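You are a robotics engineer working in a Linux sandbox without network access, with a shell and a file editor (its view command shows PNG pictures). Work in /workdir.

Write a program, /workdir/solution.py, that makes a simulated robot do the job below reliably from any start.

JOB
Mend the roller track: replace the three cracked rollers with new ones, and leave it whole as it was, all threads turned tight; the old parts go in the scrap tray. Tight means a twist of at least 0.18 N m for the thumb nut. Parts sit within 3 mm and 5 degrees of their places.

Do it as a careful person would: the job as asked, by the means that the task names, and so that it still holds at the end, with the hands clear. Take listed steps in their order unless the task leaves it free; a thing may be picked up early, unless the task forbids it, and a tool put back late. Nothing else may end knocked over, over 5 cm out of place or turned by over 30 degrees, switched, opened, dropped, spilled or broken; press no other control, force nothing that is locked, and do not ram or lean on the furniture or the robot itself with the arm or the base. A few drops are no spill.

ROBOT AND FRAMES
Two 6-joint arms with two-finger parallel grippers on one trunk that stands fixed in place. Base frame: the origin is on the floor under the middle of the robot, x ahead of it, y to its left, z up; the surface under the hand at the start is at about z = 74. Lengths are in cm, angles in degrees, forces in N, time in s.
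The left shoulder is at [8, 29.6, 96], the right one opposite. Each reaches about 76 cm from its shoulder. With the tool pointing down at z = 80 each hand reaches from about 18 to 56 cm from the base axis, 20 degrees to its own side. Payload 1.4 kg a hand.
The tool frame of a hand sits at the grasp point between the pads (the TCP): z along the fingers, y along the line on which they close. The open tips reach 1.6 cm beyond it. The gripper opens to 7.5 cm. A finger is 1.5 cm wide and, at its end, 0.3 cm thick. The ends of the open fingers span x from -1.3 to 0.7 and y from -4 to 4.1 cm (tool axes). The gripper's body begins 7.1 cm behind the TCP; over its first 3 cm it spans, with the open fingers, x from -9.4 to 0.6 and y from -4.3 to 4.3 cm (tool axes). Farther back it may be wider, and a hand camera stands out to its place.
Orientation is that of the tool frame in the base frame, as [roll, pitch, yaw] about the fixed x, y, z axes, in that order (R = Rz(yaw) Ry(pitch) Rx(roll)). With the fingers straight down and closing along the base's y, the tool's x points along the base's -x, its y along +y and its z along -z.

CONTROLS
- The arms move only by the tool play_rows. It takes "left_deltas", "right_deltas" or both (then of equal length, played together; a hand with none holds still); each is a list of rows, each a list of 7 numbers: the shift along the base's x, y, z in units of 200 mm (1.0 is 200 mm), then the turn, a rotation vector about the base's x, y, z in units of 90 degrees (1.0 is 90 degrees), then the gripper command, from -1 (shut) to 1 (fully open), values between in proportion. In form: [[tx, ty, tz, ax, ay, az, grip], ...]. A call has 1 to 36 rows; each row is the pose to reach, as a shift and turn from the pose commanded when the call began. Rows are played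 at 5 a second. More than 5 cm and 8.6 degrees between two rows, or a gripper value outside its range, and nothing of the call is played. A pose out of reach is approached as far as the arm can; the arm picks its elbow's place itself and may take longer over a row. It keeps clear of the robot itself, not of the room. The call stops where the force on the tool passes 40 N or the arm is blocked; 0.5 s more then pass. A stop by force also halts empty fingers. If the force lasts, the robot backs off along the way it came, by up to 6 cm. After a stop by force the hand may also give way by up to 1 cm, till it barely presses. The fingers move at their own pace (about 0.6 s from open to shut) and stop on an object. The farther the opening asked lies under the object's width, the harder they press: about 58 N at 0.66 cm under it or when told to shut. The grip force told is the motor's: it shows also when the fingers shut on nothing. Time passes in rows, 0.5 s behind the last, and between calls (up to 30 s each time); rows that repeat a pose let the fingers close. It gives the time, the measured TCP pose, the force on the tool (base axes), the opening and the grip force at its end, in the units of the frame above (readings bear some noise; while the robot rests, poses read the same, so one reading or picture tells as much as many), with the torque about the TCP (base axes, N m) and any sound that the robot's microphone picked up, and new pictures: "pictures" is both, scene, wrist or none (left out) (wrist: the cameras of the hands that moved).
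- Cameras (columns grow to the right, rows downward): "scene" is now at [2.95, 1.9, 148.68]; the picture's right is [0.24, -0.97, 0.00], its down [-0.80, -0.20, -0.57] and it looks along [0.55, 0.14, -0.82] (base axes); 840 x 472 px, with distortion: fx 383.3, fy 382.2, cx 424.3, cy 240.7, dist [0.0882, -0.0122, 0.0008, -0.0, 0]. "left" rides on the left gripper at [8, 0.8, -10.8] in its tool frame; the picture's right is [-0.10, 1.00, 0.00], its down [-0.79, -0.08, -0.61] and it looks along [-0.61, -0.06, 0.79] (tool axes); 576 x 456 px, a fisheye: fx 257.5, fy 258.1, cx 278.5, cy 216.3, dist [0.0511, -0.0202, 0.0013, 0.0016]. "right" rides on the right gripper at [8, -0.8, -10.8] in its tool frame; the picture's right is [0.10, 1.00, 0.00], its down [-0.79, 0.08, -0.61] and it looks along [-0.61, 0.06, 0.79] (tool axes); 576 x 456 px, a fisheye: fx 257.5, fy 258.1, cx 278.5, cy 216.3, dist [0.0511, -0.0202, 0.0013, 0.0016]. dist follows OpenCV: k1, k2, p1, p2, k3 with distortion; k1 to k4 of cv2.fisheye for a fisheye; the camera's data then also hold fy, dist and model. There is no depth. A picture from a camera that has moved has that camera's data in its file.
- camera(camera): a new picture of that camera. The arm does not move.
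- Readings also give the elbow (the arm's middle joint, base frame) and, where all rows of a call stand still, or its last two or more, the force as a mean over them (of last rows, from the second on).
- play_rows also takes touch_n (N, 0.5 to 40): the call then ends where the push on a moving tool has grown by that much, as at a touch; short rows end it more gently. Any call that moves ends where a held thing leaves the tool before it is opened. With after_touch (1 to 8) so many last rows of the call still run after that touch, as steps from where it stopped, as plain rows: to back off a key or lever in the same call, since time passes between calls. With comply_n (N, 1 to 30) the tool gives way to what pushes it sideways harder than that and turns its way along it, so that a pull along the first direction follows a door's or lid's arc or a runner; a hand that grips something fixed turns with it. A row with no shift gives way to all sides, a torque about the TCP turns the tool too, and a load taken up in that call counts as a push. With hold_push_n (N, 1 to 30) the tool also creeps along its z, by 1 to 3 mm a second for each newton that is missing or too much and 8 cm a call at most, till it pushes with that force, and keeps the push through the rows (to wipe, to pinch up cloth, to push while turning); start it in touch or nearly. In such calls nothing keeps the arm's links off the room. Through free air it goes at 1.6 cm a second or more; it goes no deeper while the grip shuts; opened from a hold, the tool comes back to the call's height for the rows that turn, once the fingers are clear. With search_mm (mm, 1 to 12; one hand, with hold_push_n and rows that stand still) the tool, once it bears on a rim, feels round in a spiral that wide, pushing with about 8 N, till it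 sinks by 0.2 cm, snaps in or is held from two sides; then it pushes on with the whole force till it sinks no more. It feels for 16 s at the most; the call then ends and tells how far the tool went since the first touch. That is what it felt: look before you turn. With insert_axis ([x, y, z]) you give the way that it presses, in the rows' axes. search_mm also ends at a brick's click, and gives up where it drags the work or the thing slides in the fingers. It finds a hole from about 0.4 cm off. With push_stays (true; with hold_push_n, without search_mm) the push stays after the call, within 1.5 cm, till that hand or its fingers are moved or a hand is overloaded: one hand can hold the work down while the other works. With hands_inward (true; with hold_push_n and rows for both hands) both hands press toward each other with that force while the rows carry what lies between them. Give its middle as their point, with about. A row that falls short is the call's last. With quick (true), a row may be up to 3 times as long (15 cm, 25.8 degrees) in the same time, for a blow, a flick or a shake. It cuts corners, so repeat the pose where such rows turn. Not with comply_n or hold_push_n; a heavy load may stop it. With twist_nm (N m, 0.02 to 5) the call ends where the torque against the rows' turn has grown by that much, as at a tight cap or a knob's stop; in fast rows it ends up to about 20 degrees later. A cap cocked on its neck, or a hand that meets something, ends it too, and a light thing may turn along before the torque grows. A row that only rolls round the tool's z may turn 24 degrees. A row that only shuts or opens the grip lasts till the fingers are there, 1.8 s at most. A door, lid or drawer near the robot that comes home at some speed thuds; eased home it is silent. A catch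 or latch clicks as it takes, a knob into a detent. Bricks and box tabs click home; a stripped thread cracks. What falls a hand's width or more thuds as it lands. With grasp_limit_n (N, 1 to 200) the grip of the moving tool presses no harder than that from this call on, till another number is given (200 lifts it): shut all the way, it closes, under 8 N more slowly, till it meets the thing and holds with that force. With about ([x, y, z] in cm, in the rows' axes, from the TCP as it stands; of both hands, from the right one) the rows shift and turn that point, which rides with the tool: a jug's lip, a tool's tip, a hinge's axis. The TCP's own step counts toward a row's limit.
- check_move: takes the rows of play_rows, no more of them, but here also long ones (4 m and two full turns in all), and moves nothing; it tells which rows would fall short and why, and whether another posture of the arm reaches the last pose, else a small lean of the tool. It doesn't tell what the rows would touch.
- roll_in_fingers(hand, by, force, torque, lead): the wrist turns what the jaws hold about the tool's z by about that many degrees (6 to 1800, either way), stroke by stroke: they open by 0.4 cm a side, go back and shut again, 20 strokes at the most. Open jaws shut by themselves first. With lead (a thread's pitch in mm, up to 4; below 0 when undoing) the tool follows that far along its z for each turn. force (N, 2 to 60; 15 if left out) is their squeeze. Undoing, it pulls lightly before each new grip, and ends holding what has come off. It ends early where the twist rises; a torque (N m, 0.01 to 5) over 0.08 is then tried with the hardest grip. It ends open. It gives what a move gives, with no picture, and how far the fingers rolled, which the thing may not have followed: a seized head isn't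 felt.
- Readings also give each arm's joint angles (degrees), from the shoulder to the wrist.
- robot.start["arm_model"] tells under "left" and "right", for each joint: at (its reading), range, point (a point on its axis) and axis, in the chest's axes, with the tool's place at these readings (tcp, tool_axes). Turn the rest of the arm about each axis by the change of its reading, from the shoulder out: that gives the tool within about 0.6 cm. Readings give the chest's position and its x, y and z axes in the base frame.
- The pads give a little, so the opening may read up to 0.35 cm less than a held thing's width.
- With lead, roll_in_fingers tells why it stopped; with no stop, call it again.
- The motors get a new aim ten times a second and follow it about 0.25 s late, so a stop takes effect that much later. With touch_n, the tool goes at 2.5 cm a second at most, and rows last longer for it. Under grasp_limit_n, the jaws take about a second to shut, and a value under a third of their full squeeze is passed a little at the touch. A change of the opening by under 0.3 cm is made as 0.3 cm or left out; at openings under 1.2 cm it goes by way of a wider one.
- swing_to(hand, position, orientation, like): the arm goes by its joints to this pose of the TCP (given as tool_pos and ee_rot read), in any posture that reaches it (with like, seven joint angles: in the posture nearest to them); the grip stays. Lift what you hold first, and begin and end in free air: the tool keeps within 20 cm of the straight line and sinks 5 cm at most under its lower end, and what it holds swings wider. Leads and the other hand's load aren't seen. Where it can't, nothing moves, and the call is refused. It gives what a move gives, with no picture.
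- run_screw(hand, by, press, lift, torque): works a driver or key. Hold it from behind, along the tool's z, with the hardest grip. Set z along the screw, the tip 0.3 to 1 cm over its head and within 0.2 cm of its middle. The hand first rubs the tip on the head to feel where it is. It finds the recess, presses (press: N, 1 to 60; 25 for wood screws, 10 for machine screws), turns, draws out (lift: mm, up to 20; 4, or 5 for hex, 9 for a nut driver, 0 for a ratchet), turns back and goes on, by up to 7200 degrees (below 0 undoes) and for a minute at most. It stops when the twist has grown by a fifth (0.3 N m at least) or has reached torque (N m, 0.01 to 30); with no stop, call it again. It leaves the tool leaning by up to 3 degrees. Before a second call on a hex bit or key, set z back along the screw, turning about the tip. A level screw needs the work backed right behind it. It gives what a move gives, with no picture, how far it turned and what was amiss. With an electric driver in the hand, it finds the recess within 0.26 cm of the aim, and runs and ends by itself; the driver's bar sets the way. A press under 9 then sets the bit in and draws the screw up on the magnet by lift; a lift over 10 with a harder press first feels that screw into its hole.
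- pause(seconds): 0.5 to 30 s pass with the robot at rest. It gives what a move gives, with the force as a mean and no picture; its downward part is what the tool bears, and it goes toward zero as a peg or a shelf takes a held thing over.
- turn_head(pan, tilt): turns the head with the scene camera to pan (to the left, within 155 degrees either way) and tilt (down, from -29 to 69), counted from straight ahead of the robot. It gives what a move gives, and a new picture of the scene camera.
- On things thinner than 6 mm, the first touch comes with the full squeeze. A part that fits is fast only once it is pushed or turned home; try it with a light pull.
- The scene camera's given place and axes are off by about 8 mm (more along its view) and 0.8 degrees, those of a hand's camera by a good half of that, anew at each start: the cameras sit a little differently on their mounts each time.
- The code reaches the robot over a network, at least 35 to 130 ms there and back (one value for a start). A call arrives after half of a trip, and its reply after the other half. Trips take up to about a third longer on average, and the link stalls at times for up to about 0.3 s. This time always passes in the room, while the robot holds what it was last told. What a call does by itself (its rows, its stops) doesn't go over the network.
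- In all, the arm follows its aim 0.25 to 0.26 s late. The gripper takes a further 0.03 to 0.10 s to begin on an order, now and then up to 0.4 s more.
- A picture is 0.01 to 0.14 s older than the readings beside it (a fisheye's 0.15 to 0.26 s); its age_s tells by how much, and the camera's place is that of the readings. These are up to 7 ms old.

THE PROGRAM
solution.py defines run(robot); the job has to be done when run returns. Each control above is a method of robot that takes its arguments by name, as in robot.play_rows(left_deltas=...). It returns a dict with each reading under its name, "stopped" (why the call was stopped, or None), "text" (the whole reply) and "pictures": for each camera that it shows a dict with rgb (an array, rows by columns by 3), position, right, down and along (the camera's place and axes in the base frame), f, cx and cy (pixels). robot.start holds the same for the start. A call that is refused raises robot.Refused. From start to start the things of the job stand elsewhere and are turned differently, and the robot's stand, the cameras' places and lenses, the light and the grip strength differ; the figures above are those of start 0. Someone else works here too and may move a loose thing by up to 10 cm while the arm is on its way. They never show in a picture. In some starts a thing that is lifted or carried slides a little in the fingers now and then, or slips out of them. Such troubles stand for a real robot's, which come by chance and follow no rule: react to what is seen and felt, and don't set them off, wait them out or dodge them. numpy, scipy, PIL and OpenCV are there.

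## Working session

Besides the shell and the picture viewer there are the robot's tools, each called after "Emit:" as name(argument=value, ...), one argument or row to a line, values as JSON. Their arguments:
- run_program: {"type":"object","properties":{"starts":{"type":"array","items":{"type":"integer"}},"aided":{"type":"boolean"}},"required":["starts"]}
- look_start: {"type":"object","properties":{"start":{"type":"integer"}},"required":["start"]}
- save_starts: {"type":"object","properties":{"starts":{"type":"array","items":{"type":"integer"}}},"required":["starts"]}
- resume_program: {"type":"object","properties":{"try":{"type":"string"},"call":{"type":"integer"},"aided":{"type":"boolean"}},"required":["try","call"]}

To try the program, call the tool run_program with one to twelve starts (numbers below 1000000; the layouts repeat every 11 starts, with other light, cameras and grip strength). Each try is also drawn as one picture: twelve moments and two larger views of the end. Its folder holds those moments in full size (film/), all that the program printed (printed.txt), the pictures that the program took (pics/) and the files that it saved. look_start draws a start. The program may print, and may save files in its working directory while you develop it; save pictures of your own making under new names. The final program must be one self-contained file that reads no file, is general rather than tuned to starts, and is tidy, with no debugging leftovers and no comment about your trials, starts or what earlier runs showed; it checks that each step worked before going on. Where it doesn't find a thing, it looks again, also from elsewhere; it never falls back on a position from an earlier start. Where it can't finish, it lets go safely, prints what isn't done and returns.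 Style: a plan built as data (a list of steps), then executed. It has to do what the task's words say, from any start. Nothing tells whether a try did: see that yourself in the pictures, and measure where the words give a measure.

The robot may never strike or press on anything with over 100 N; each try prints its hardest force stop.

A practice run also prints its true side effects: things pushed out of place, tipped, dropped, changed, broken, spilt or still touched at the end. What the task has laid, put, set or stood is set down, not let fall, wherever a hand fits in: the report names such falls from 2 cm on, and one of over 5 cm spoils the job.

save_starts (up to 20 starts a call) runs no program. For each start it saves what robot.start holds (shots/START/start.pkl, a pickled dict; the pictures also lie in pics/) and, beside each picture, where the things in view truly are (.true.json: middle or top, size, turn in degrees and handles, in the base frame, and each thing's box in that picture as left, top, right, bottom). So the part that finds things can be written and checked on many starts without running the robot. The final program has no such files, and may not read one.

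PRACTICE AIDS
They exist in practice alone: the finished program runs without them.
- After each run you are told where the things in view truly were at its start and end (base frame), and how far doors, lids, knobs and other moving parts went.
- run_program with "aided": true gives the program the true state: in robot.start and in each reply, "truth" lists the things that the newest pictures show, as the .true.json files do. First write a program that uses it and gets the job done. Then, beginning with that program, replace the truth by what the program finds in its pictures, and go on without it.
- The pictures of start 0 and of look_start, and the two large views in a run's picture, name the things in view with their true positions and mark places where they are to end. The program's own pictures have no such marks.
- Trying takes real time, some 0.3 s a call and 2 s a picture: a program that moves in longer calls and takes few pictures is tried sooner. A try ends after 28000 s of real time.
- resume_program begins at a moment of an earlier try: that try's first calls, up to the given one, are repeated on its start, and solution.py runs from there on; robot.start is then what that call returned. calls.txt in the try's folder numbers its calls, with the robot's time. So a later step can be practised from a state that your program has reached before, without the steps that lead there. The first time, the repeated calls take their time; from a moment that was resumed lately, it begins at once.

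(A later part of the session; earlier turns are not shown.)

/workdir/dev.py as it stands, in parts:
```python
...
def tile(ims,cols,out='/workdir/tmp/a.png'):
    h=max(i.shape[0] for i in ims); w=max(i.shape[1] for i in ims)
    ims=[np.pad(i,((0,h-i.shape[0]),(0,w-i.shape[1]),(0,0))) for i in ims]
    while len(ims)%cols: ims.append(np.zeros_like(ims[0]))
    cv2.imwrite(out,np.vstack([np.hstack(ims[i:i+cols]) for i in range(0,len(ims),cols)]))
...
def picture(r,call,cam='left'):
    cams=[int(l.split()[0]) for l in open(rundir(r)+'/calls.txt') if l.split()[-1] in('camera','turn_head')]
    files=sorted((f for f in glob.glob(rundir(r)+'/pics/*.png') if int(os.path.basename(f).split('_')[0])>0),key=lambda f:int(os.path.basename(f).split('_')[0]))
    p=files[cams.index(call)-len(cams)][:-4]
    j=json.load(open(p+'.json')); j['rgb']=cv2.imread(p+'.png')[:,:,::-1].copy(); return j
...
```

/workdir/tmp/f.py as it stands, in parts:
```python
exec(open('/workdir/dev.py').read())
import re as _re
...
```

```bash
cd /workdir && cp -r src old/src_051 && cat final.py && python final.py && wc -l solution.py && grep -n -E "note\(|self\.last|open\(|print\(|truth|pickle" solution.py; awk 'length>120' solution.py | head; python -m pyflakes solution.py 2>/dev/null | head; grep -n "#" solution.py | grep -v -- "-----" | cut -c1-170
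```

```text
"""final.py [out]: the program without notes."""
import ast,glob,sys,re
DOC=open('doc.txt').read()
s=DOC+''.join(open(f).read() for f in sorted(glob.glob('src/[a-z]_*.py')))
lines=s.split('\n'); drop=set()
for n in ast.walk(ast.parse(s)):
    if isinstance(n,ast.Expr) and isinstance(n.value,ast.Call) and getattr(n.value.func,'id','')=='note' or isinstance(n,ast.Assign) and getattr(n.targets[0],'attr','')=='last':
        drop|=set(range(n.lineno-1,n.end_lineno))
s='\n'.join(l for i,l in enumerate(lines) if i not in drop)
compile(s,'solution.py','exec')
for i,l in enumerate(s.split('\n')):
    if len(l)>120: print('long',i+1,l)
open(sys.argv[1] if sys.argv[1:] else 'solution.py','w').write(s); print(len(s.split('\n')),'lines')
1701 lines
1700 solution.py
1635:            print("The guide bar is screwed down, but the last picture leaves a doubt about its seat.")
1694:            print("The track is mended.")
1697:            print(f"Could not {what}: {trouble}")
1700:    print("Not done:", "; ".join(what for what, _, _ in plan))
125:        # The tray counts as one red shape, with its label and what lies in it.
234:        if self.faces and not 0.2 < self.faces * unit(e)[0] < 0.96:  # straight on, one looks through a hole
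293:NEAR, WIDE = (12, 8, 5, 3, 2.5, 2), (25, 20, 15, 10, 6, 4, 3, 2.5, 2)  # pixels within which edges are sought
345:                if shapes is self.shapes and shape.colour == "drab":  # black shows no edge against black
425:    # A finger's outline (y from its pad): the outer edge, the tip, then the back edge.
429:    # A shiver that dies away lets the joints come to rest in the middle of their friction.
432:    STIFFNESS = np.array([108, 108, 68, 13.5, 13.5, 13.5])  # N m per radian
433:    # Points under the gripper's body and the camera's case.
493:            short = re.search(r"out of reach.*?row (\d+)", self.reply["text"])  # such a row ends the call
602:# The track's frame: origin on the table under its middle, x along the rollers, away from the robot.
707:        # Fingertips that reached lower on a new roller would pinch the ridges of its rest.
783:    # It is never gripped: above these poses a hand that holds a roller sees it well.
793:CARRY, CLEAR = TABLE + 11.5, TABLE + 9.0  # least heights of the tool and of its load on their way
794:NUDGES = [(0, 0, 0), (1, 0, 0), (-1, 0, 0), (0, 1, 0), (0, -1, 0)]  # other places from which a fit may begin
897:        spread[5] += 20 * abs(guess[2, 0])  # on its side it may face any way
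898:        if unit(view.place[:3, 3] - guess[:3, 3])[2] < 0.55:  # seen from low down, only its size tells how far it is
966:        # The nut looks much the same on its head, so its other ways of lying are always tried.
1074:            wide = abs(yaw_of(start) - yaw_of(goal)) > 160  # the wrist cannot turn by way of the rear
1223:        # A part that comes to rest too high wherever it is tried hangs lower in the fingers than is seen.
1240:STROKE = (-75, 69)  # yaws of the hand between which it turns the nut
1242:TILT = 8.3  # a roller tilted so far clears the near rail and still fits under the far bar
1243:TIGHT = 0.38  # N m as read: well over the 0.18 asked, also after the wrist's own friction
1244:# Where a hole or a slot is sought: twice where it is seen, then round about.
1253:        # Where the pictures place the bar and the nut while the stud centres them.
1449:            if (self.held_in_track() - on_stud(rests, 0))[2, 3] > 0.2:  # higher than the stud's top would hold it
1583:        # A roller that comes to rest against another settles beside it when it is let go.
```

Emit:
run_program(
  starts=[301,302,303,304,305,306,307,308,309,310,311,312],
)

```text
start 301: the program ran to its end; ended at 1068 s after 539 calls; force stops 0; side effects: none; picture: runs/052_start301/film.png
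truly, at the start (base frame, cm): track frame middle [53.7, 14.0, 77.6], turned -84.0 degrees; blue roller middle [41.1, 48.3, 76.4], turned -59.0 degrees; blue roller middle [53.0, 21.7, 78.0], turned -84.0 degrees; blue roller middle [43.8, 43.9, 76.4], turned -59.0 degrees; blue roller middle [54.0, 11.4, 78.0], turned -84.0 degrees; blue roller middle [54.5, 6.2, 78.0], turned -84.0 degrees; blue roller middle [46.5, 39.4, 76.4], turned -59.0 degrees; guide bar middle [45.1, 13.1, 79.4], turned -84.0 degrees; guide bar middle [62.4, 14.8, 79.4], turned -84.0 degrees; thumb nut middle [45.1, 13.1, 80.9], turned -84.0 degrees; thumb nut middle [62.4, 14.8, 80.9], turned -84.0 degrees; cracked roller middle [52.4, 26.9, 78.0], turned -84.0 degrees; cracked roller middle [53.5, 16.5, 78.0], turned -84.0 degrees; cracked roller middle [55.0, 1.0, 78.0], turned -84.0 degrees; scrap top [52.8, -13.3, 74.4], turned -90.0 degrees; roller rest middle [43.9, 43.8, 74.6], turned -59.0 degrees
truly, at the end (base frame, cm): track frame middle [53.7, 14.0, 77.6], turned -84.0 degrees; blue roller middle [55.1, 1.1, 78.0], turned -84.0 degrees; blue roller middle [53.0, 21.6, 78.0], turned -84.0 degrees; blue roller middle [53.4, 16.5, 78.0], turned -84.0 degrees; blue roller middle [54.0, 11.3, 78.0], turned -84.0 degrees; blue roller middle [54.5, 6.1, 78.0], turned -84.0 degrees; blue roller middle [52.5, 26.9, 78.0], turned -84.0 degrees; guide bar middle [45.1, 13.0, 79.4], turned -85.0 degrees; guide bar middle [62.4, 14.8, 79.4], turned -84.0 degrees; thumb nut middle [45.0, 13.1, 80.9], turned 24.0 degrees; thumb nut middle [62.4, 14.8, 80.9], turned -84.0 degrees; cracked roller middle [52.5, -18.3, 76.0], turned -91.0 degrees; cracked roller middle [53.0, -9.7, 76.0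], turned -97.0 degrees; cracked roller middle [52.6, -13.8, 76.0], turned -91.0 degrees; scrap top [52.9, -13.2, 74.4], turned -91.0 degrees; glasses case middle [37.8, -42.0, 75.8], turned -3.0 degrees
Could not take off the near guide bar: stopped in row 3 (left hand): the held thing left the tool
The track is mended.

start 302: the program ran to its end; ended at 1008 s after 475 calls; force stops 0; side effects: none; picture: runs/052_start302/film.png
truly, at the start (base frame, cm): track frame middle [54.6, 13.3, 77.6], turned -86.0 degrees; blue roller middle [53.8, 48.0, 76.4], turned -100.0 degrees; blue roller middle [54.0, 21.1, 78.0], turned -86.0 degrees; blue roller middle [52.9, 42.9, 76.4], turned -100.0 degrees; blue roller middle [54.8, 10.7, 78.0], turned -86.0 degrees; blue roller middle [55.2, 5.5, 78.0], turned -86.0 degrees; blue roller middle [52.1, 37.8, 76.4], turned -100.0 degrees; guide bar middle [45.9, 12.7, 79.4], turned -86.0 degrees; guide bar middle [63.3, 13.9, 79.4], turned -86.0 degrees; thumb nut middle [45.9, 12.7, 80.9], turned -86.0 degrees; thumb nut middle [63.3, 13.9, 80.9], turned -86.0 degrees; cracked roller middle [53.6, 26.3, 78.0], turned -86.0 degrees; cracked roller middle [54.4, 15.9, 78.0], turned -86.0 degrees; cracked roller middle [55.5, 0.4, 78.0], turned -86.0 degrees; scrap top [52.8, -13.3, 74.4], turned -90.0 degrees; roller rest middle [52.9, 42.8, 74.6], turned -100.0 degrees
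truly, at the end (base frame, cm): track frame middle [54.6, 13.3, 77.6], turned -86.0 degrees; blue roller middle [55.5, 0.4, 78.0], turned -86.0 degrees; blue roller middle [54.0, 21.2, 78.0], turned -86.0 degrees; blue roller middle [54.4, 16.0, 78.0], turned -86.0 degrees; blue roller middle [54.8, 10.8, 78.0], turned -86.0 degrees; blue roller middle [55.1, 5.6, 78.0], turned -86.0 degrees; blue roller middle [53.6, 26.4, 78.0], turned -86.0 degrees; guide bar middle [46.0, 12.7, 79.4], turned -86.0 degrees; guide bar middle [63.3, 14.0, 79.4], turned -86.0 degrees; thumb nut middle [45.9, 12.7, 80.9], turned 8.0 degrees; thumb nut middle [63.3, 14.0, 80.9], turned -86.0 degrees; cracked roller middle [52.7, -17.6, 76.0], turned -88.0 degrees; cracked roller middle [52.9, -9.0, 76.0], turned -96.0 degrees; cracked roller middle [53.0, -13.8, 76.0], turned -91.0 degrees; scrap top [53.1, -12.9, 74.4], turned -91.0 degrees; glasses case middle [37.8, -42.0, 75.8], turned -3.0 degrees
The track is mended.

start 303: the program ran to its end; ended at 987 s after 464 calls; force stops 0; side effects: none; picture: runs/052_start303/film.png
truly, at the start (base frame, cm): track frame middle [54.3, 14.0, 77.6], turned -86.0 degrees; blue roller middle [40.2, 46.5, 76.4], turned -83.0 degrees; blue roller middle [53.7, 21.8, 78.0], turned -86.0 degrees; blue roller middle [40.8, 41.3, 76.4], turned -83.0 degrees; blue roller middle [54.5, 11.4, 78.0], turned -86.0 degrees; blue roller middle [54.8, 6.2, 78.0], turned -86.0 degrees; blue roller middle [41.5, 36.1, 76.4], turned -83.0 degrees; guide bar middle [45.6, 13.4, 79.4], turned -86.0 degrees; guide bar middle [63.0, 14.6, 79.4], turned -86.0 degrees; thumb nut middle [45.6, 13.4, 80.9], turned -86.0 degrees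; thumb nut middle [63.0, 14.6, 80.9], turned -86.0 degrees; cracked roller middle [53.4, 27.0, 78.0], turned -86.0 degrees; cracked roller middle [54.1, 16.6, 78.0], turned -86.0 degrees; cracked roller middle [55.2, 1.1, 78.0], turned -86.0 degrees; scrap top [52.8, -13.3, 74.4], turned -90.0 degrees; roller rest middle [40.8, 41.2, 74.6], turned -83.0 degrees
truly, at the end (base frame, cm): track frame middle [54.3, 14.0, 77.6], turned -86.0 degrees; blue roller middle [54.1, 16.7, 78.0], turned -86.0 degrees; blue roller middle [53.7, 21.9, 78.0], turned -86.0 degrees; blue roller middle [55.1, 1.1, 78.0], turned -86.0 degrees; blue roller middle [54.4, 11.5, 78.0], turned -86.0 degrees; blue roller middle [54.8, 6.3, 78.0], turned -86.0 degrees; blue roller middle [53.4, 27.1, 78.0], turned -86.0 degrees; guide bar middle [45.6, 13.3, 79.4], turned -86.0 degrees; guide bar middle [62.9, 14.6, 79.4], turned -86.0 degrees; thumb nut middle [45.6, 13.4, 80.9], turned 5.0 degrees; thumb nut middle [62.9, 14.6, 80.9], turned -86.0 degrees; cracked roller middle [52.6, -18.3, 76.0], turned -91.0 degrees; cracked roller middle [52.9, -9.8, 76.0], turned -99.0 degrees; cracked roller middle [53.0, -14.7, 76.0], turned -92.0 degrees; scrap top [52.9, -13.2, 74.4], turned -91.0 degrees; glasses case middle [37.8, -42.0, 75.8], turned -3.0 degrees
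The track is mended.

start 304: the program ran to its end; ended at 1004 s after 488 calls; force stops 0; side effects: none; picture: runs/052_start304/film.png
truly, at the start (base frame, cm): track frame middle [54.8, 12.6, 77.6], turned -85.0 degrees; blue roller middle [41.7, 47.7, 76.4], turned -78.0 degrees; blue roller middle [54.1, 20.4, 78.0], turned -85.0 degrees; blue roller middle [42.8, 42.6, 76.4], turned -78.0 degrees; blue roller middle [55.0, 10.0, 78.0], turned -85.0 degrees; blue roller middle [55.5, 4.8, 78.0], turned -85.0 degrees; blue roller middle [43.9, 37.6, 76.4], turned -78.0 degrees; guide bar middle [46.1, 11.8, 79.4], turned -85.0 degrees; guide bar middle [63.5, 13.4, 79.4], turned -85.0 degrees; thumb nut middle [46.1, 11.8, 80.9], turned -85.0 degrees; thumb nut middle [63.5, 13.4, 80.9], turned -85.0 degrees; cracked roller middle [53.6, 25.6, 78.0], turned -85.0 degrees; cracked roller middle [54.6, 15.2, 78.0], turned -85.0 degrees; cracked roller middle [56.0, -0.3, 78.0], turned -85.0 degrees; scrap top [52.8, -13.3, 74.4], turned -90.0 degrees; roller rest middle [42.8, 42.6, 74.6], turned -78.0 degrees
truly, at the end (base frame, cm): track frame middle [54.8, 12.6, 77.6], turned -85.0 degrees; blue roller middle [54.7, 15.3, 78.0], turned -85.0 degrees; blue roller middle [54.1, 20.5, 78.0], turned -85.0 degrees; blue roller middle [56.1, -0.2, 78.0], turned -85.0 degrees; blue roller middle [55.0, 10.1, 78.0], turned -85.0 degrees; blue roller middle [55.5, 4.9, 78.0], turned -85.0 degrees; blue roller middle [53.8, 25.6, 78.0], turned -85.0 degrees; guide bar middle [46.2, 11.7, 79.4], turned -85.0 degrees; guide bar middle [63.5, 13.4, 79.4], turned -85.0 degrees; thumb nut middle [46.1, 11.8, 80.9], turned 12.0 degrees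; thumb nut middle [63.5, 13.4, 80.9], turned -85.0 degrees; cracked roller middle [53.0, -16.5, 76.0], turned -86.0 degrees; cracked roller middle [53.0, -8.5, 76.0], turned -96.0 degrees; cracked roller middle [52.7, -12.5, 76.0], turned -91.0 degrees; scrap top [52.8, -13.0, 74.4], turned -91.0 degrees; glasses case middle [37.8, -42.0, 75.8], turned -3.0 degrees
The track is mended.

start 305: the program ran to its end; ended at 1059 s after 511 calls; force stops 0; side effects: none; picture: runs/052_start305/film.png
truly, at the start (base frame, cm): track frame middle [54.6, 13.6, 77.6], turned -89.0 degrees; blue roller middle [46.8, 49.1, 76.4], turned -62.0 degrees; blue roller middle [54.4, 21.4, 78.0], turned -89.0 degrees; blue roller middle [49.3, 44.5, 76.4], turned -62.0 degrees; blue roller middle [54.6, 11.0, 78.0], turned -89.0 degrees; blue roller middle [54.7, 5.8, 78.0], turned -89.0 degrees; blue roller middle [51.7, 39.9, 76.4], turned -62.0 degrees; guide bar middle [45.9, 13.4, 79.4], turned -89.0 degrees; guide bar middle [63.3, 13.8, 79.4], turned -89.0 degrees; thumb nut middle [45.9, 13.4, 80.9], turned -89.0 degrees; thumb nut middle [63.3, 13.8, 80.9], turned -89.0 degrees; cracked roller middle [54.3, 26.6, 78.0], turned -89.0 degrees; cracked roller middle [54.5, 16.2, 78.0], turned -89.0 degrees; cracked roller middle [54.8, 0.6, 78.0], turned -89.0 degrees; scrap top [52.8, -13.3, 74.4], turned -90.0 degrees; scrap tray middle [52.8, -13.3, 76.0], turned -90.0 degrees
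truly, at the end (base frame, cm): track frame middle [54.5, 13.6, 77.6], turned -89.0 degrees; blue roller middle [54.9, 0.7, 78.0], turned -89.0 degrees; blue roller middle [54.4, 21.3, 78.0], turned -89.0 degrees; blue roller middle [54.3, 16.3, 78.0], turned -89.0 degrees; blue roller middle [54.6, 10.9, 78.0], turned -89.0 degrees; blue roller middle [54.7, 5.7, 78.0], turned -89.0 degrees; blue roller middle [54.3, 26.7, 78.0], turned -89.0 degrees; guide bar middle [45.9, 13.3, 79.4], turned -88.0 degrees; guide bar middle [63.2, 13.8, 79.4], turned -89.0 degrees; thumb nut middle [45.8, 13.4, 80.9], turned -9.0 degrees; thumb nut middle [63.2, 13.8, 80.9], turned -89.0 degrees; cracked roller middle [52.5, -18.3, 76.0], turned -90.0 degrees; cracked roller middle [52.5, -9.6, 76.0], turned -97.0 degrees; cracked roller middle [52.5, -15.1, 76.0], turned -90.0 degrees; scrap top [52.6, -13.2, 74.4], turned -90.0 degrees; glasses case middle [37.8, -42.0, 75.8], turned -3.0 degrees
Could not put the guide bar back: the guide bar is not where it was
The track is mended.

start 306: the program ran to its end; ended at 1064 s after 513 calls; force stops 0; side effects: none; picture: runs/052_start306/film.png
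truly, at the start (base frame, cm): track frame middle [53.4, 18.4, 77.6], turned -83.0 degrees; blue roller middle [52.0, 55.5, 76.4], turned -84.0 degrees; blue roller middle [52.4, 26.1, 78.0], turned -83.0 degrees; blue roller middle [52.5, 50.4, 76.4], turned -84.0 degrees; blue roller middle [53.7, 15.8, 78.0], turned -83.0 degrees; blue roller middle [54.4, 10.6, 78.0], turned -83.0 degrees; blue roller middle [53.1, 45.2, 76.4], turned -84.0 degrees; guide bar middle [44.8, 17.3, 79.4], turned -83.0 degrees; guide bar middle [62.0, 19.5, 79.4], turned -83.0 degrees; thumb nut middle [44.8, 17.3, 80.9], turned -83.0 degrees; thumb nut middle [62.0, 19.5, 80.9], turned -83.0 degrees; cracked roller middle [51.7, 31.3, 78.0], turned -83.0 degrees; cracked roller middle [53.1, 21.0, 78.0], turned -83.0 degrees; cracked roller middle [55.1, 5.5, 78.0], turned -83.0 degrees; scrap top [52.8, -8.3, 74.4], turned -90.0 degrees; scrap tray middle [52.8, -8.3, 76.0], turned -90.0 degrees
truly, at the end (base frame, cm): track frame middle [53.4, 18.4, 77.6], turned -83.0 degrees; blue roller middle [55.1, 5.5, 78.0], turned -83.0 degrees; blue roller middle [52.4, 26.2, 78.0], turned -83.0 degrees; blue roller middle [53.0, 21.0, 78.0], turned -83.0 degrees; blue roller middle [53.7, 15.9, 78.0], turned -83.0 degrees; blue roller middle [54.4, 10.7, 78.0], turned -83.0 degrees; blue roller middle [51.8, 31.3, 78.0], turned -83.0 degrees; guide bar middle [44.7, 17.2, 79.4], turned -83.0 degrees; guide bar middle [62.0, 19.5, 79.4], turned -83.0 degrees; thumb nut middle [44.8, 17.3, 80.9], turned 14.0 degrees; thumb nut middle [62.0, 19.5, 80.9], turned -83.0 degrees; cracked roller middle [52.4, -11.8, 76.0], turned -86.0 degrees; cracked roller middle [52.8, -3.1, 76.0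], turned -96.0 degrees; cracked roller middle [52.4, -7.6, 76.0], turned -92.0 degrees; scrap top [52.7, -7.7, 74.4], turned -92.0 degrees; glasses case middle [37.8, -37.0, 75.8], turned -3.0 degrees
Could not put the guide bar back: stopped in row 5 (left hand): the held thing left the tool
The track is mended.

start 307: the program ran to its end; ended at 1031 s after 511 calls; force stops 0; side effects: none; picture: runs/052_start307/film.png
truly, at the start (base frame, cm): track frame middle [53.9, 13.4, 77.6], turned -81.0 degrees; blue roller middle [46.5, 48.8, 76.4], turned -95.0 degrees; blue roller middle [52.7, 21.1, 78.0], turned -81.0 degrees; blue roller middle [46.0, 43.6, 76.4], turned -95.0 degrees; blue roller middle [54.3, 10.9, 78.0], turned -81.0 degrees; blue roller middle [55.1, 5.7, 78.0], turned -81.0 degrees; blue roller middle [45.6, 38.5, 76.4], turned -95.0 degrees; guide bar middle [45.3, 12.1, 79.4], turned -81.0 degrees; guide bar middle [62.5, 14.8, 79.4], turned -81.0 degrees; thumb nut middle [45.3, 12.1, 80.9], turned -81.0 degrees; thumb nut middle [62.5, 14.8, 80.9], turned -81.0 degrees; cracked roller middle [51.9, 26.3, 78.0], turned -81.0 degrees; cracked roller middle [53.5, 16.0, 78.0], turned -81.0 degrees; cracked roller middle [55.9, 0.6, 78.0], turned -81.0 degrees; scrap top [52.8, -13.3, 74.4], turned -90.0 degrees; scrap tray middle [52.8, -13.3, 76.0], turned -90.0 degrees
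truly, at the end (base frame, cm): track frame middle [53.9, 13.4, 77.6], turned -81.0 degrees; blue roller middle [55.9, 0.7, 78.0], turned -81.0 degrees; blue roller middle [52.7, 21.2, 78.0], turned -81.0 degrees; blue roller middle [53.7, 16.1, 78.0], turned -81.0 degrees; blue roller middle [54.3, 11.0, 78.0], turned -81.0 degrees; blue roller middle [55.1, 5.8, 78.0], turned -81.0 degrees; blue roller middle [52.1, 26.4, 78.0], turned -81.0 degrees; guide bar middle [45.4, 12.0, 79.4], turned -81.0 degrees; guide bar middle [62.5, 14.8, 79.4], turned -81.0 degrees; thumb nut middle [45.3, 12.1, 80.9], turned 12.0 degrees; thumb nut middle [62.5, 14.8, 80.9], turned -81.0 degrees; cracked roller middle [52.8, -17.8, 76.0], turned -90.0 degrees; cracked roller middle [53.0, -8.8, 76.0], turned -96.0 degrees; cracked roller middle [53.2, -13.7, 76.0], turned -92.0 degrees; scrap top [52.9, -12.9, 74.4], turned -91.0 degrees; glasses case middle [37.8, -42.0, 75.8], turned -3.0 degrees
The track is mended.

start 308: the program ran to its end; ended at 1025 s after 505 calls; force stops 0; side effects: none; picture: runs/052_start308/film.png
truly, at the start (base frame, cm): track frame middle [54.3, 12.7, 77.6], turned -84.0 degrees; blue roller middle [41.6, 46.4, 76.4], turned -66.0 degrees; blue roller middle [53.5, 20.5, 78.0], turned -84.0 degrees; blue roller middle [43.8, 41.7, 76.4], turned -66.0 degrees; blue roller middle [54.5, 10.1, 78.0], turned -84.0 degrees; blue roller middle [55.0, 4.9, 78.0], turned -84.0 degrees; blue roller middle [45.9, 36.9, 76.4], turned -66.0 degrees; guide bar middle [45.6, 11.9, 79.4], turned -84.0 degrees; guide bar middle [62.9, 13.5, 79.4], turned -84.0 degrees; thumb nut middle [45.6, 11.9, 80.9], turned -84.0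 degrees; thumb nut middle [62.9, 13.5, 80.9], turned -84.0 degrees; cracked roller middle [53.0, 25.6, 78.0], turned -84.0 degrees; cracked roller middle [54.0, 15.3, 78.0], turned -84.0 degrees; cracked roller middle [55.5, -0.2, 78.0], turned -84.0 degrees; scrap top [52.8, -13.3, 74.4], turned -90.0 degrees; roller rest middle [43.8, 41.6, 74.6], turned -66.0 degrees
truly, at the end (base frame, cm): track frame middle [54.2, 12.7, 77.6], turned -84.0 degrees; blue roller middle [55.6, -0.2, 78.0], turned -84.0 degrees; blue roller middle [53.5, 20.4, 78.0], turned -84.0 degrees; blue roller middle [54.2, 15.3, 78.0], turned -85.0 degrees; blue roller middle [54.5, 10.0, 78.0], turned -84.0 degrees; blue roller middle [55.0, 4.9, 78.0], turned -84.0 degrees; blue roller middle [53.1, 25.7, 78.0], turned -84.0 degrees; guide bar middle [45.7, 11.8, 79.4], turned -84.0 degrees; guide bar middle [62.9, 13.5, 79.4], turned -84.0 degrees; thumb nut middle [45.6, 11.9, 80.9], turned 17.0 degrees; thumb nut middle [62.9, 13.5, 80.9], turned -84.0 degrees; cracked roller middle [54.4, -18.6, 76.0], turned -90.0 degrees; cracked roller middle [52.9, -10.0, 76.0], turned -97.0 degrees; cracked roller middle [52.7, -14.2, 76.0], turned -90.0 degrees; scrap top [52.8, -13.5, 74.4], turned -90.0 degrees; glasses case middle [37.8, -42.0, 75.8], turned -3.0 degrees
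The track is mended.

start 309: the program ran to its end; ended at 1159 s after 614 calls; force stops 0; side effects: none; picture: runs/052_start309/film.png
truly, at the start (base frame, cm): track frame middle [55.4, 19.2, 77.6], turned -86.0 degrees; blue roller middle [49.3, 51.7, 76.4], turned -95.0 degrees; blue roller middle [54.9, 27.0, 78.0], turned -86.0 degrees; blue roller middle [48.9, 46.5, 76.4], turned -95.0 degrees; blue roller middle [55.6, 16.6, 78.0], turned -86.0 degrees; blue roller middle [56.0, 11.5, 78.0], turned -86.0 degrees; blue roller middle [48.4, 41.4, 76.4], turned -95.0 degrees; guide bar middle [46.8, 18.6, 79.4], turned -86.0 degrees; guide bar middle [64.1, 19.8, 79.4], turned -86.0 degrees; thumb nut middle [46.8, 18.6, 80.9], turned -86.0 degrees; thumb nut middle [64.1, 19.8, 80.9], turned -86.0 degrees; cracked roller middle [54.5, 32.2, 78.0], turned -86.0 degrees; cracked roller middle [55.3, 21.8, 78.0], turned -86.0 degrees; cracked roller middle [56.4, 6.3, 78.0], turned -86.0 degrees; scrap top [57.8, -8.3, 74.4], turned -90.0 degrees; roller rest middle [48.9, 46.5, 74.6], turned -95.0 degrees
truly, at the end (base frame, cm): track frame middle [55.4, 19.3, 77.6], turned -86.0 degrees; blue roller middle [56.2, 6.3, 78.0], turned -86.0 degrees; blue roller middle [54.9, 27.1, 78.0], turned -86.0 degrees; blue roller middle [55.2, 21.9, 78.0], turned -86.0 degrees; blue roller middle [55.6, 16.7, 78.0], turned -86.0 degrees; blue roller middle [56.0, 11.6, 78.0], turned -86.0 degrees; blue roller middle [54.5, 32.3, 78.0], turned -86.0 degrees; guide bar middle [46.8, 18.6, 79.4], turned -86.0 degrees; guide bar middle [64.1, 19.9, 79.4], turned -86.0 degrees; thumb nut middle [46.7, 18.7, 80.9], turned 13.0 degrees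; thumb nut middle [64.1, 19.9, 80.9], turned -86.0 degrees; cracked roller middle [57.7, -12.9, 76.0], turned -88.0 degrees; cracked roller middle [57.7, -4.3, 76.0], turned -94.0 degrees; cracked roller middle [57.8, -8.8, 76.0], turned -90.0 degrees; scrap top [57.6, -8.2, 74.4], turned -90.0 degrees; glasses case middle [42.8, -37.0, 75.8], turned -3.0 degrees
The track is mended.

start 310: the program ran to its end; ended at 1013 s after 492 calls; force stops 0; side effects: none; picture: runs/052_start310/film.png
truly, at the start (base frame, cm): track frame middle [53.8, 13.7, 77.6], turned -80.0 degrees; blue roller middle [56.9, 49.9, 76.4], turned -120.0 degrees; blue roller middle [52.4, 21.4, 78.0], turned -80.0 degrees; blue roller middle [54.3, 45.4, 76.4], turned -120.0 degrees; blue roller middle [54.2, 11.1, 78.0], turned -80.0 degrees; blue roller middle [55.2, 6.0, 78.0], turned -80.0 degrees; blue roller middle [51.7, 40.9, 76.4], turned -120.0 degrees; guide bar middle [45.2, 12.1, 79.4], turned -80.0 degrees; guide bar middle [62.3, 15.3, 79.4], turned -80.0 degrees; thumb nut middle [45.2, 12.1, 80.9], turned -80.0 degrees; thumb nut middle [62.3, 15.3, 80.9], turned -80.0 degrees; cracked roller middle [51.4, 26.5, 78.0], turned -80.0 degrees; cracked roller middle [53.3, 16.3, 78.0], turned -80.0 degrees; cracked roller middle [56.1, 0.9, 78.0], turned -80.0 degrees; scrap top [52.8, -13.3, 74.4], turned -90.0 degrees; sponge middle [14.0, 61.8, 86.6]
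truly, at the end (base frame, cm): track frame middle [53.8, 13.7, 77.6], turned -80.0 degrees; blue roller middle [55.9, 0.9, 78.0], turned -79.0 degrees; blue roller middle [52.3, 21.5, 78.0], turned -80.0 degrees; blue roller middle [53.1, 16.3, 78.0], turned -79.0 degrees; blue roller middle [54.2, 11.2, 78.0], turned -80.0 degrees; blue roller middle [55.2, 5.9, 78.0], turned -80.0 degrees; blue roller middle [51.4, 26.5, 78.0], turned -80.0 degrees; guide bar middle [45.2, 12.0, 79.4], turned -80.0 degrees; guide bar middle [62.3, 15.3, 79.4], turned -80.0 degrees; thumb nut middle [45.2, 12.1, 80.9], turned 27.0 degrees; thumb nut middle [62.3, 15.3, 80.9], turned -80.0 degrees; cracked roller middle [52.3, -17.4, 76.0], turned -87.0 degrees; cracked roller middle [52.8, -9.1, 76.0], turned -97.0 degrees; cracked roller middle [52.7, -13.8, 76.0], turned -91.0 degrees; scrap top [52.9, -13.0, 74.4], turned -91.0 degrees; glasses case middle [37.8, -42.0, 75.8], turned -3.0 degrees
Could not start the thumb nut: the thumb nut is not where it was
The track is mended.

start 311: the program ran to its end; ended at 1028 s after 518 calls; force stops 0; side effects: none; picture: runs/052_start311/film.png
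truly, at the start (base frame, cm): track frame middle [53.1, 19.4, 77.6], turned -84.0 degrees; blue roller middle [53.9, 53.0, 76.4], turned -95.0 degrees; blue roller middle [52.4, 27.1, 78.0], turned -84.0 degrees; blue roller middle [53.4, 47.8, 76.4], turned -95.0 degrees; blue roller middle [53.4, 16.8, 78.0], turned -84.0 degrees; blue roller middle [53.9, 11.6, 78.0], turned -84.0 degrees; blue roller middle [52.9, 42.6, 76.4], turned -95.0 degrees; guide bar middle [44.5, 18.5, 79.4], turned -84.0 degrees; guide bar middle [61.8, 20.2, 79.4], turned -84.0 degrees; thumb nut middle [44.5, 18.5, 80.9], turned -84.0 degrees; thumb nut middle [61.8, 20.2, 80.9], turned -84.0 degrees; cracked roller middle [51.9, 32.3, 78.0], turned -84.0 degrees; cracked roller middle [52.9, 22.0, 78.0], turned -84.0 degrees; cracked roller middle [54.4, 6.4, 78.0], turned -84.0 degrees; scrap top [52.8, -8.3, 74.4], turned -90.0 degrees; roller rest middle [53.4, 47.7, 74.6], turned -95.0 degrees
truly, at the end (base frame, cm): track frame middle [53.1, 19.4, 77.6], turned -84.0 degrees; blue roller middle [54.5, 6.5, 78.0], turned -84.0 degrees; blue roller middle [52.4, 27.0, 78.0], turned -84.0 degrees; blue roller middle [52.8, 22.0, 78.0], turned -84.0 degrees; blue roller middle [53.4, 16.7, 78.0], turned -84.0 degrees; blue roller middle [53.9, 11.5, 78.0], turned -84.0 degrees; blue roller middle [52.0, 32.4, 78.0], turned -84.0 degrees; guide bar middle [44.5, 18.4, 79.4], turned -84.0 degrees; guide bar middle [61.8, 20.2, 79.4], turned -84.0 degrees; thumb nut middle [44.5, 18.5, 80.9], turned 10.0 degrees; thumb nut middle [61.8, 20.2, 80.9], turned -84.0 degrees; cracked roller middle [54.4, -8.2, 76.0], turned -97.0 degrees; cracked roller middle [52.7, -3.7, 76.0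], turned -92.0 degrees; cracked roller middle [52.7, -12.1, 76.0], turned -90.0 degrees; scrap top [52.7, -8.3, 74.4], turned -90.0 degrees; glasses case middle [37.8, -37.0, 75.8], turned -3.0 degrees
The track is mended.

start 312: the program ran to its end; ended at 1088 s after 535 calls; force stops 0; side effects: none; picture: runs/052_start312/film.png
truly, at the start (base frame, cm): track frame middle [53.7, 13.9, 77.6], turned -84.0 degrees; blue roller middle [41.2, 48.3, 76.4], turned -59.0 degrees; blue roller middle [53.0, 21.7, 78.0], turned -84.0 degrees; blue roller middle [43.8, 43.8, 76.4], turned -59.0 degrees; blue roller middle [54.0, 11.4, 78.0], turned -84.0 degrees; blue roller middle [54.5, 6.2, 78.0], turned -84.0 degrees; blue roller middle [46.5, 39.4, 76.4], turned -59.0 degrees; guide bar middle [45.1, 13.1, 79.4], turned -84.0 degrees; guide bar middle [62.4, 14.8, 79.4], turned -84.0 degrees; thumb nut middle [45.1, 13.1, 80.9], turned -84.0 degrees; thumb nut middle [62.4, 14.8, 80.9], turned -84.0 degrees; cracked roller middle [52.5, 26.9, 78.0], turned -84.0 degrees; cracked roller middle [53.5, 16.5, 78.0], turned -84.0 degrees; cracked roller middle [55.0, 1.0, 78.0], turned -84.0 degrees; scrap top [52.8, -13.3, 74.4], turned -90.0 degrees; roller rest middle [43.9, 43.8, 74.6], turned -59.0 degrees
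truly, at the end (base frame, cm): track frame middle [53.7, 13.9, 77.6], turned -84.0 degrees; blue roller middle [55.0, 1.1, 78.0], turned -84.0 degrees; blue roller middle [53.0, 21.6, 78.0], turned -84.0 degrees; blue roller middle [53.6, 16.6, 78.0], turned -84.0 degrees; blue roller middle [54.0, 11.3, 78.0], turned -84.0 degrees; blue roller middle [54.5, 6.1, 78.0], turned -84.0 degrees; blue roller middle [52.6, 26.9, 78.0], turned -84.0 degrees; guide bar middle [45.1, 13.0, 79.4], turned -84.0 degrees; guide bar middle [62.4, 14.8, 79.4], turned -84.0 degrees; thumb nut middle [45.0, 13.1, 80.9], turned 20.0 degrees; thumb nut middle [62.4, 14.8, 80.9], turned -84.0 degrees; cracked roller middle [52.3, -18.3, 76.0], turned -91.0 degrees; cracked roller middle [53.2, -9.8, 76.0], turned -95.0 degrees; cracked roller middle [52.9, -13.5, 76.0], turned -91.0 degrees; scrap top [53.1, -13.3, 74.4], turned -91.0 degrees; glasses case middle [37.8, -42.0, 75.8], turned -3.0 degrees
The track is mended.
```

```bash
cd /workdir && cp solution.py old/final_052.py && ls runs/052_start305 runs/052_start305/film | head -30; cat > tmp/w.py <<'E'
exec(open('/workdir/dev.py').read())
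ims=[]
for d in sorted(glob.glob('runs/052_*')):
    fs=sorted(glob.glob(d+'/pics/*left.png'),key=lambda f:int(os.path.basename(f).split('_')[0]))
    im=cv2.imread(fs[-1]); im=(255*np.clip(im/max(90,np.percentile(im,99.5)),0,1)**.8).astype(np.uint8)[10:300,60:500].copy()
    cv2.putText(im,d[-3:],(4,18),0,.6,(0,0,0),3); cv2.putText(im,d[-3:],(4,18),0,.6,(0,255,255),1); ims.append(im)
tile(ims,4)
E
python tmp/w.py; tail -4 runs/052_start309/calls.txt; cat runs/052_start305/printed.txt
```

```text
runs/052_start305:
calls.txt
film
film.png
pics
printed.txt
solution.py

runs/052_start305/film:
00_0s.png
01_34s.png
02_76s.png
03_115s.png
04_178s.png
05_259s.png
06_367s.png
07_509s.png
08_674s.png
09_794s.png
10_937s.png
11_1059s.png
611 1150.3 s camera
612 1153.6 s play_rows
613 1153.7 s camera
614 1159.2 s play_rows
Could not put the guide bar back: the guide bar is not where it was
The track is mended.
```

View /workdir/tmp/a.png

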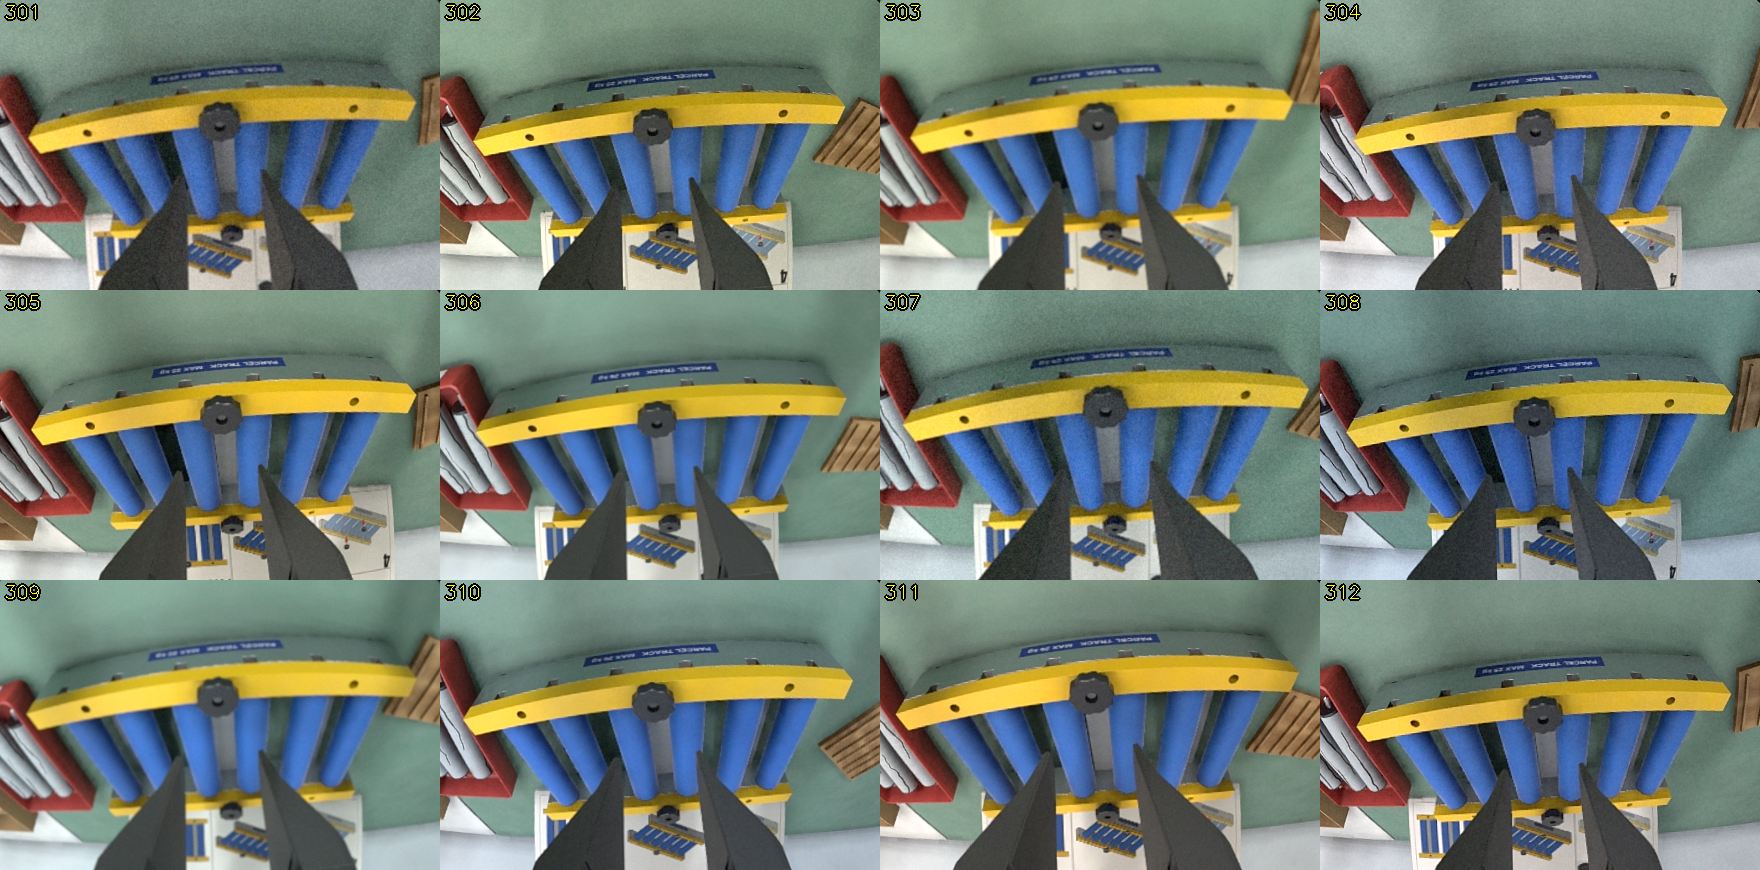

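```bash
cd /workdir && cat > tmp/w.py <<'E'
exec(open('/workdir/dev.py').read())
ims=[]
for s in (301,306,305,310):
    d=f'runs/052_start{s}'
    fs=sorted(glob.glob(d+'/pics/*.png'),key=lambda f:int(os.path.basename(f).split('_')[0]))
    k=max(i for i,f in enumerate(fs) if 'scene' in f); print(s,[os.path.basename(f) for f in fs if 'scene' in f])
    for f in fs[k-3:k]+[fs[k],fs[k+1]]:
        im=cv2.imread(f); im=(255*np.clip(im/max(90,np.percentile(im,99.5)),0,1)**.8).astype(np.uint8)
        im=cv2.resize(im[40:340,200:650],(360,240)) if 'scene' in f else cv2.resize(im[0:320,40:520],(360,240))
        t=f'{s} '+os.path.basename(f)[:-4]; cv2.putText(im,t,(4,18),0,.55,(0,0,0),3); cv2.putText(im,t,(4,18),0,.55,(0,255,255),1); ims.append(im)
tile(ims,5)
E
python tmp/w.py; awk '{print $NF}' runs/052_start309/calls.txt | sort | uniq -c;  awk '{print $NF}' runs/052_start308/calls.txt | sort | uniq -c
```

```text
301 ['000_scene.png', '007_scene.png', '164_scene.png']
306 ['000_scene.png', '007_scene.png', '387_scene.png']
305 ['000_scene.png', '007_scene.png', '396_scene.png']
310 ['000_scene.png', '007_scene.png', '427_scene.png']
    166 camera
    448 play_rows
    158 camera
    347 play_rows
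```

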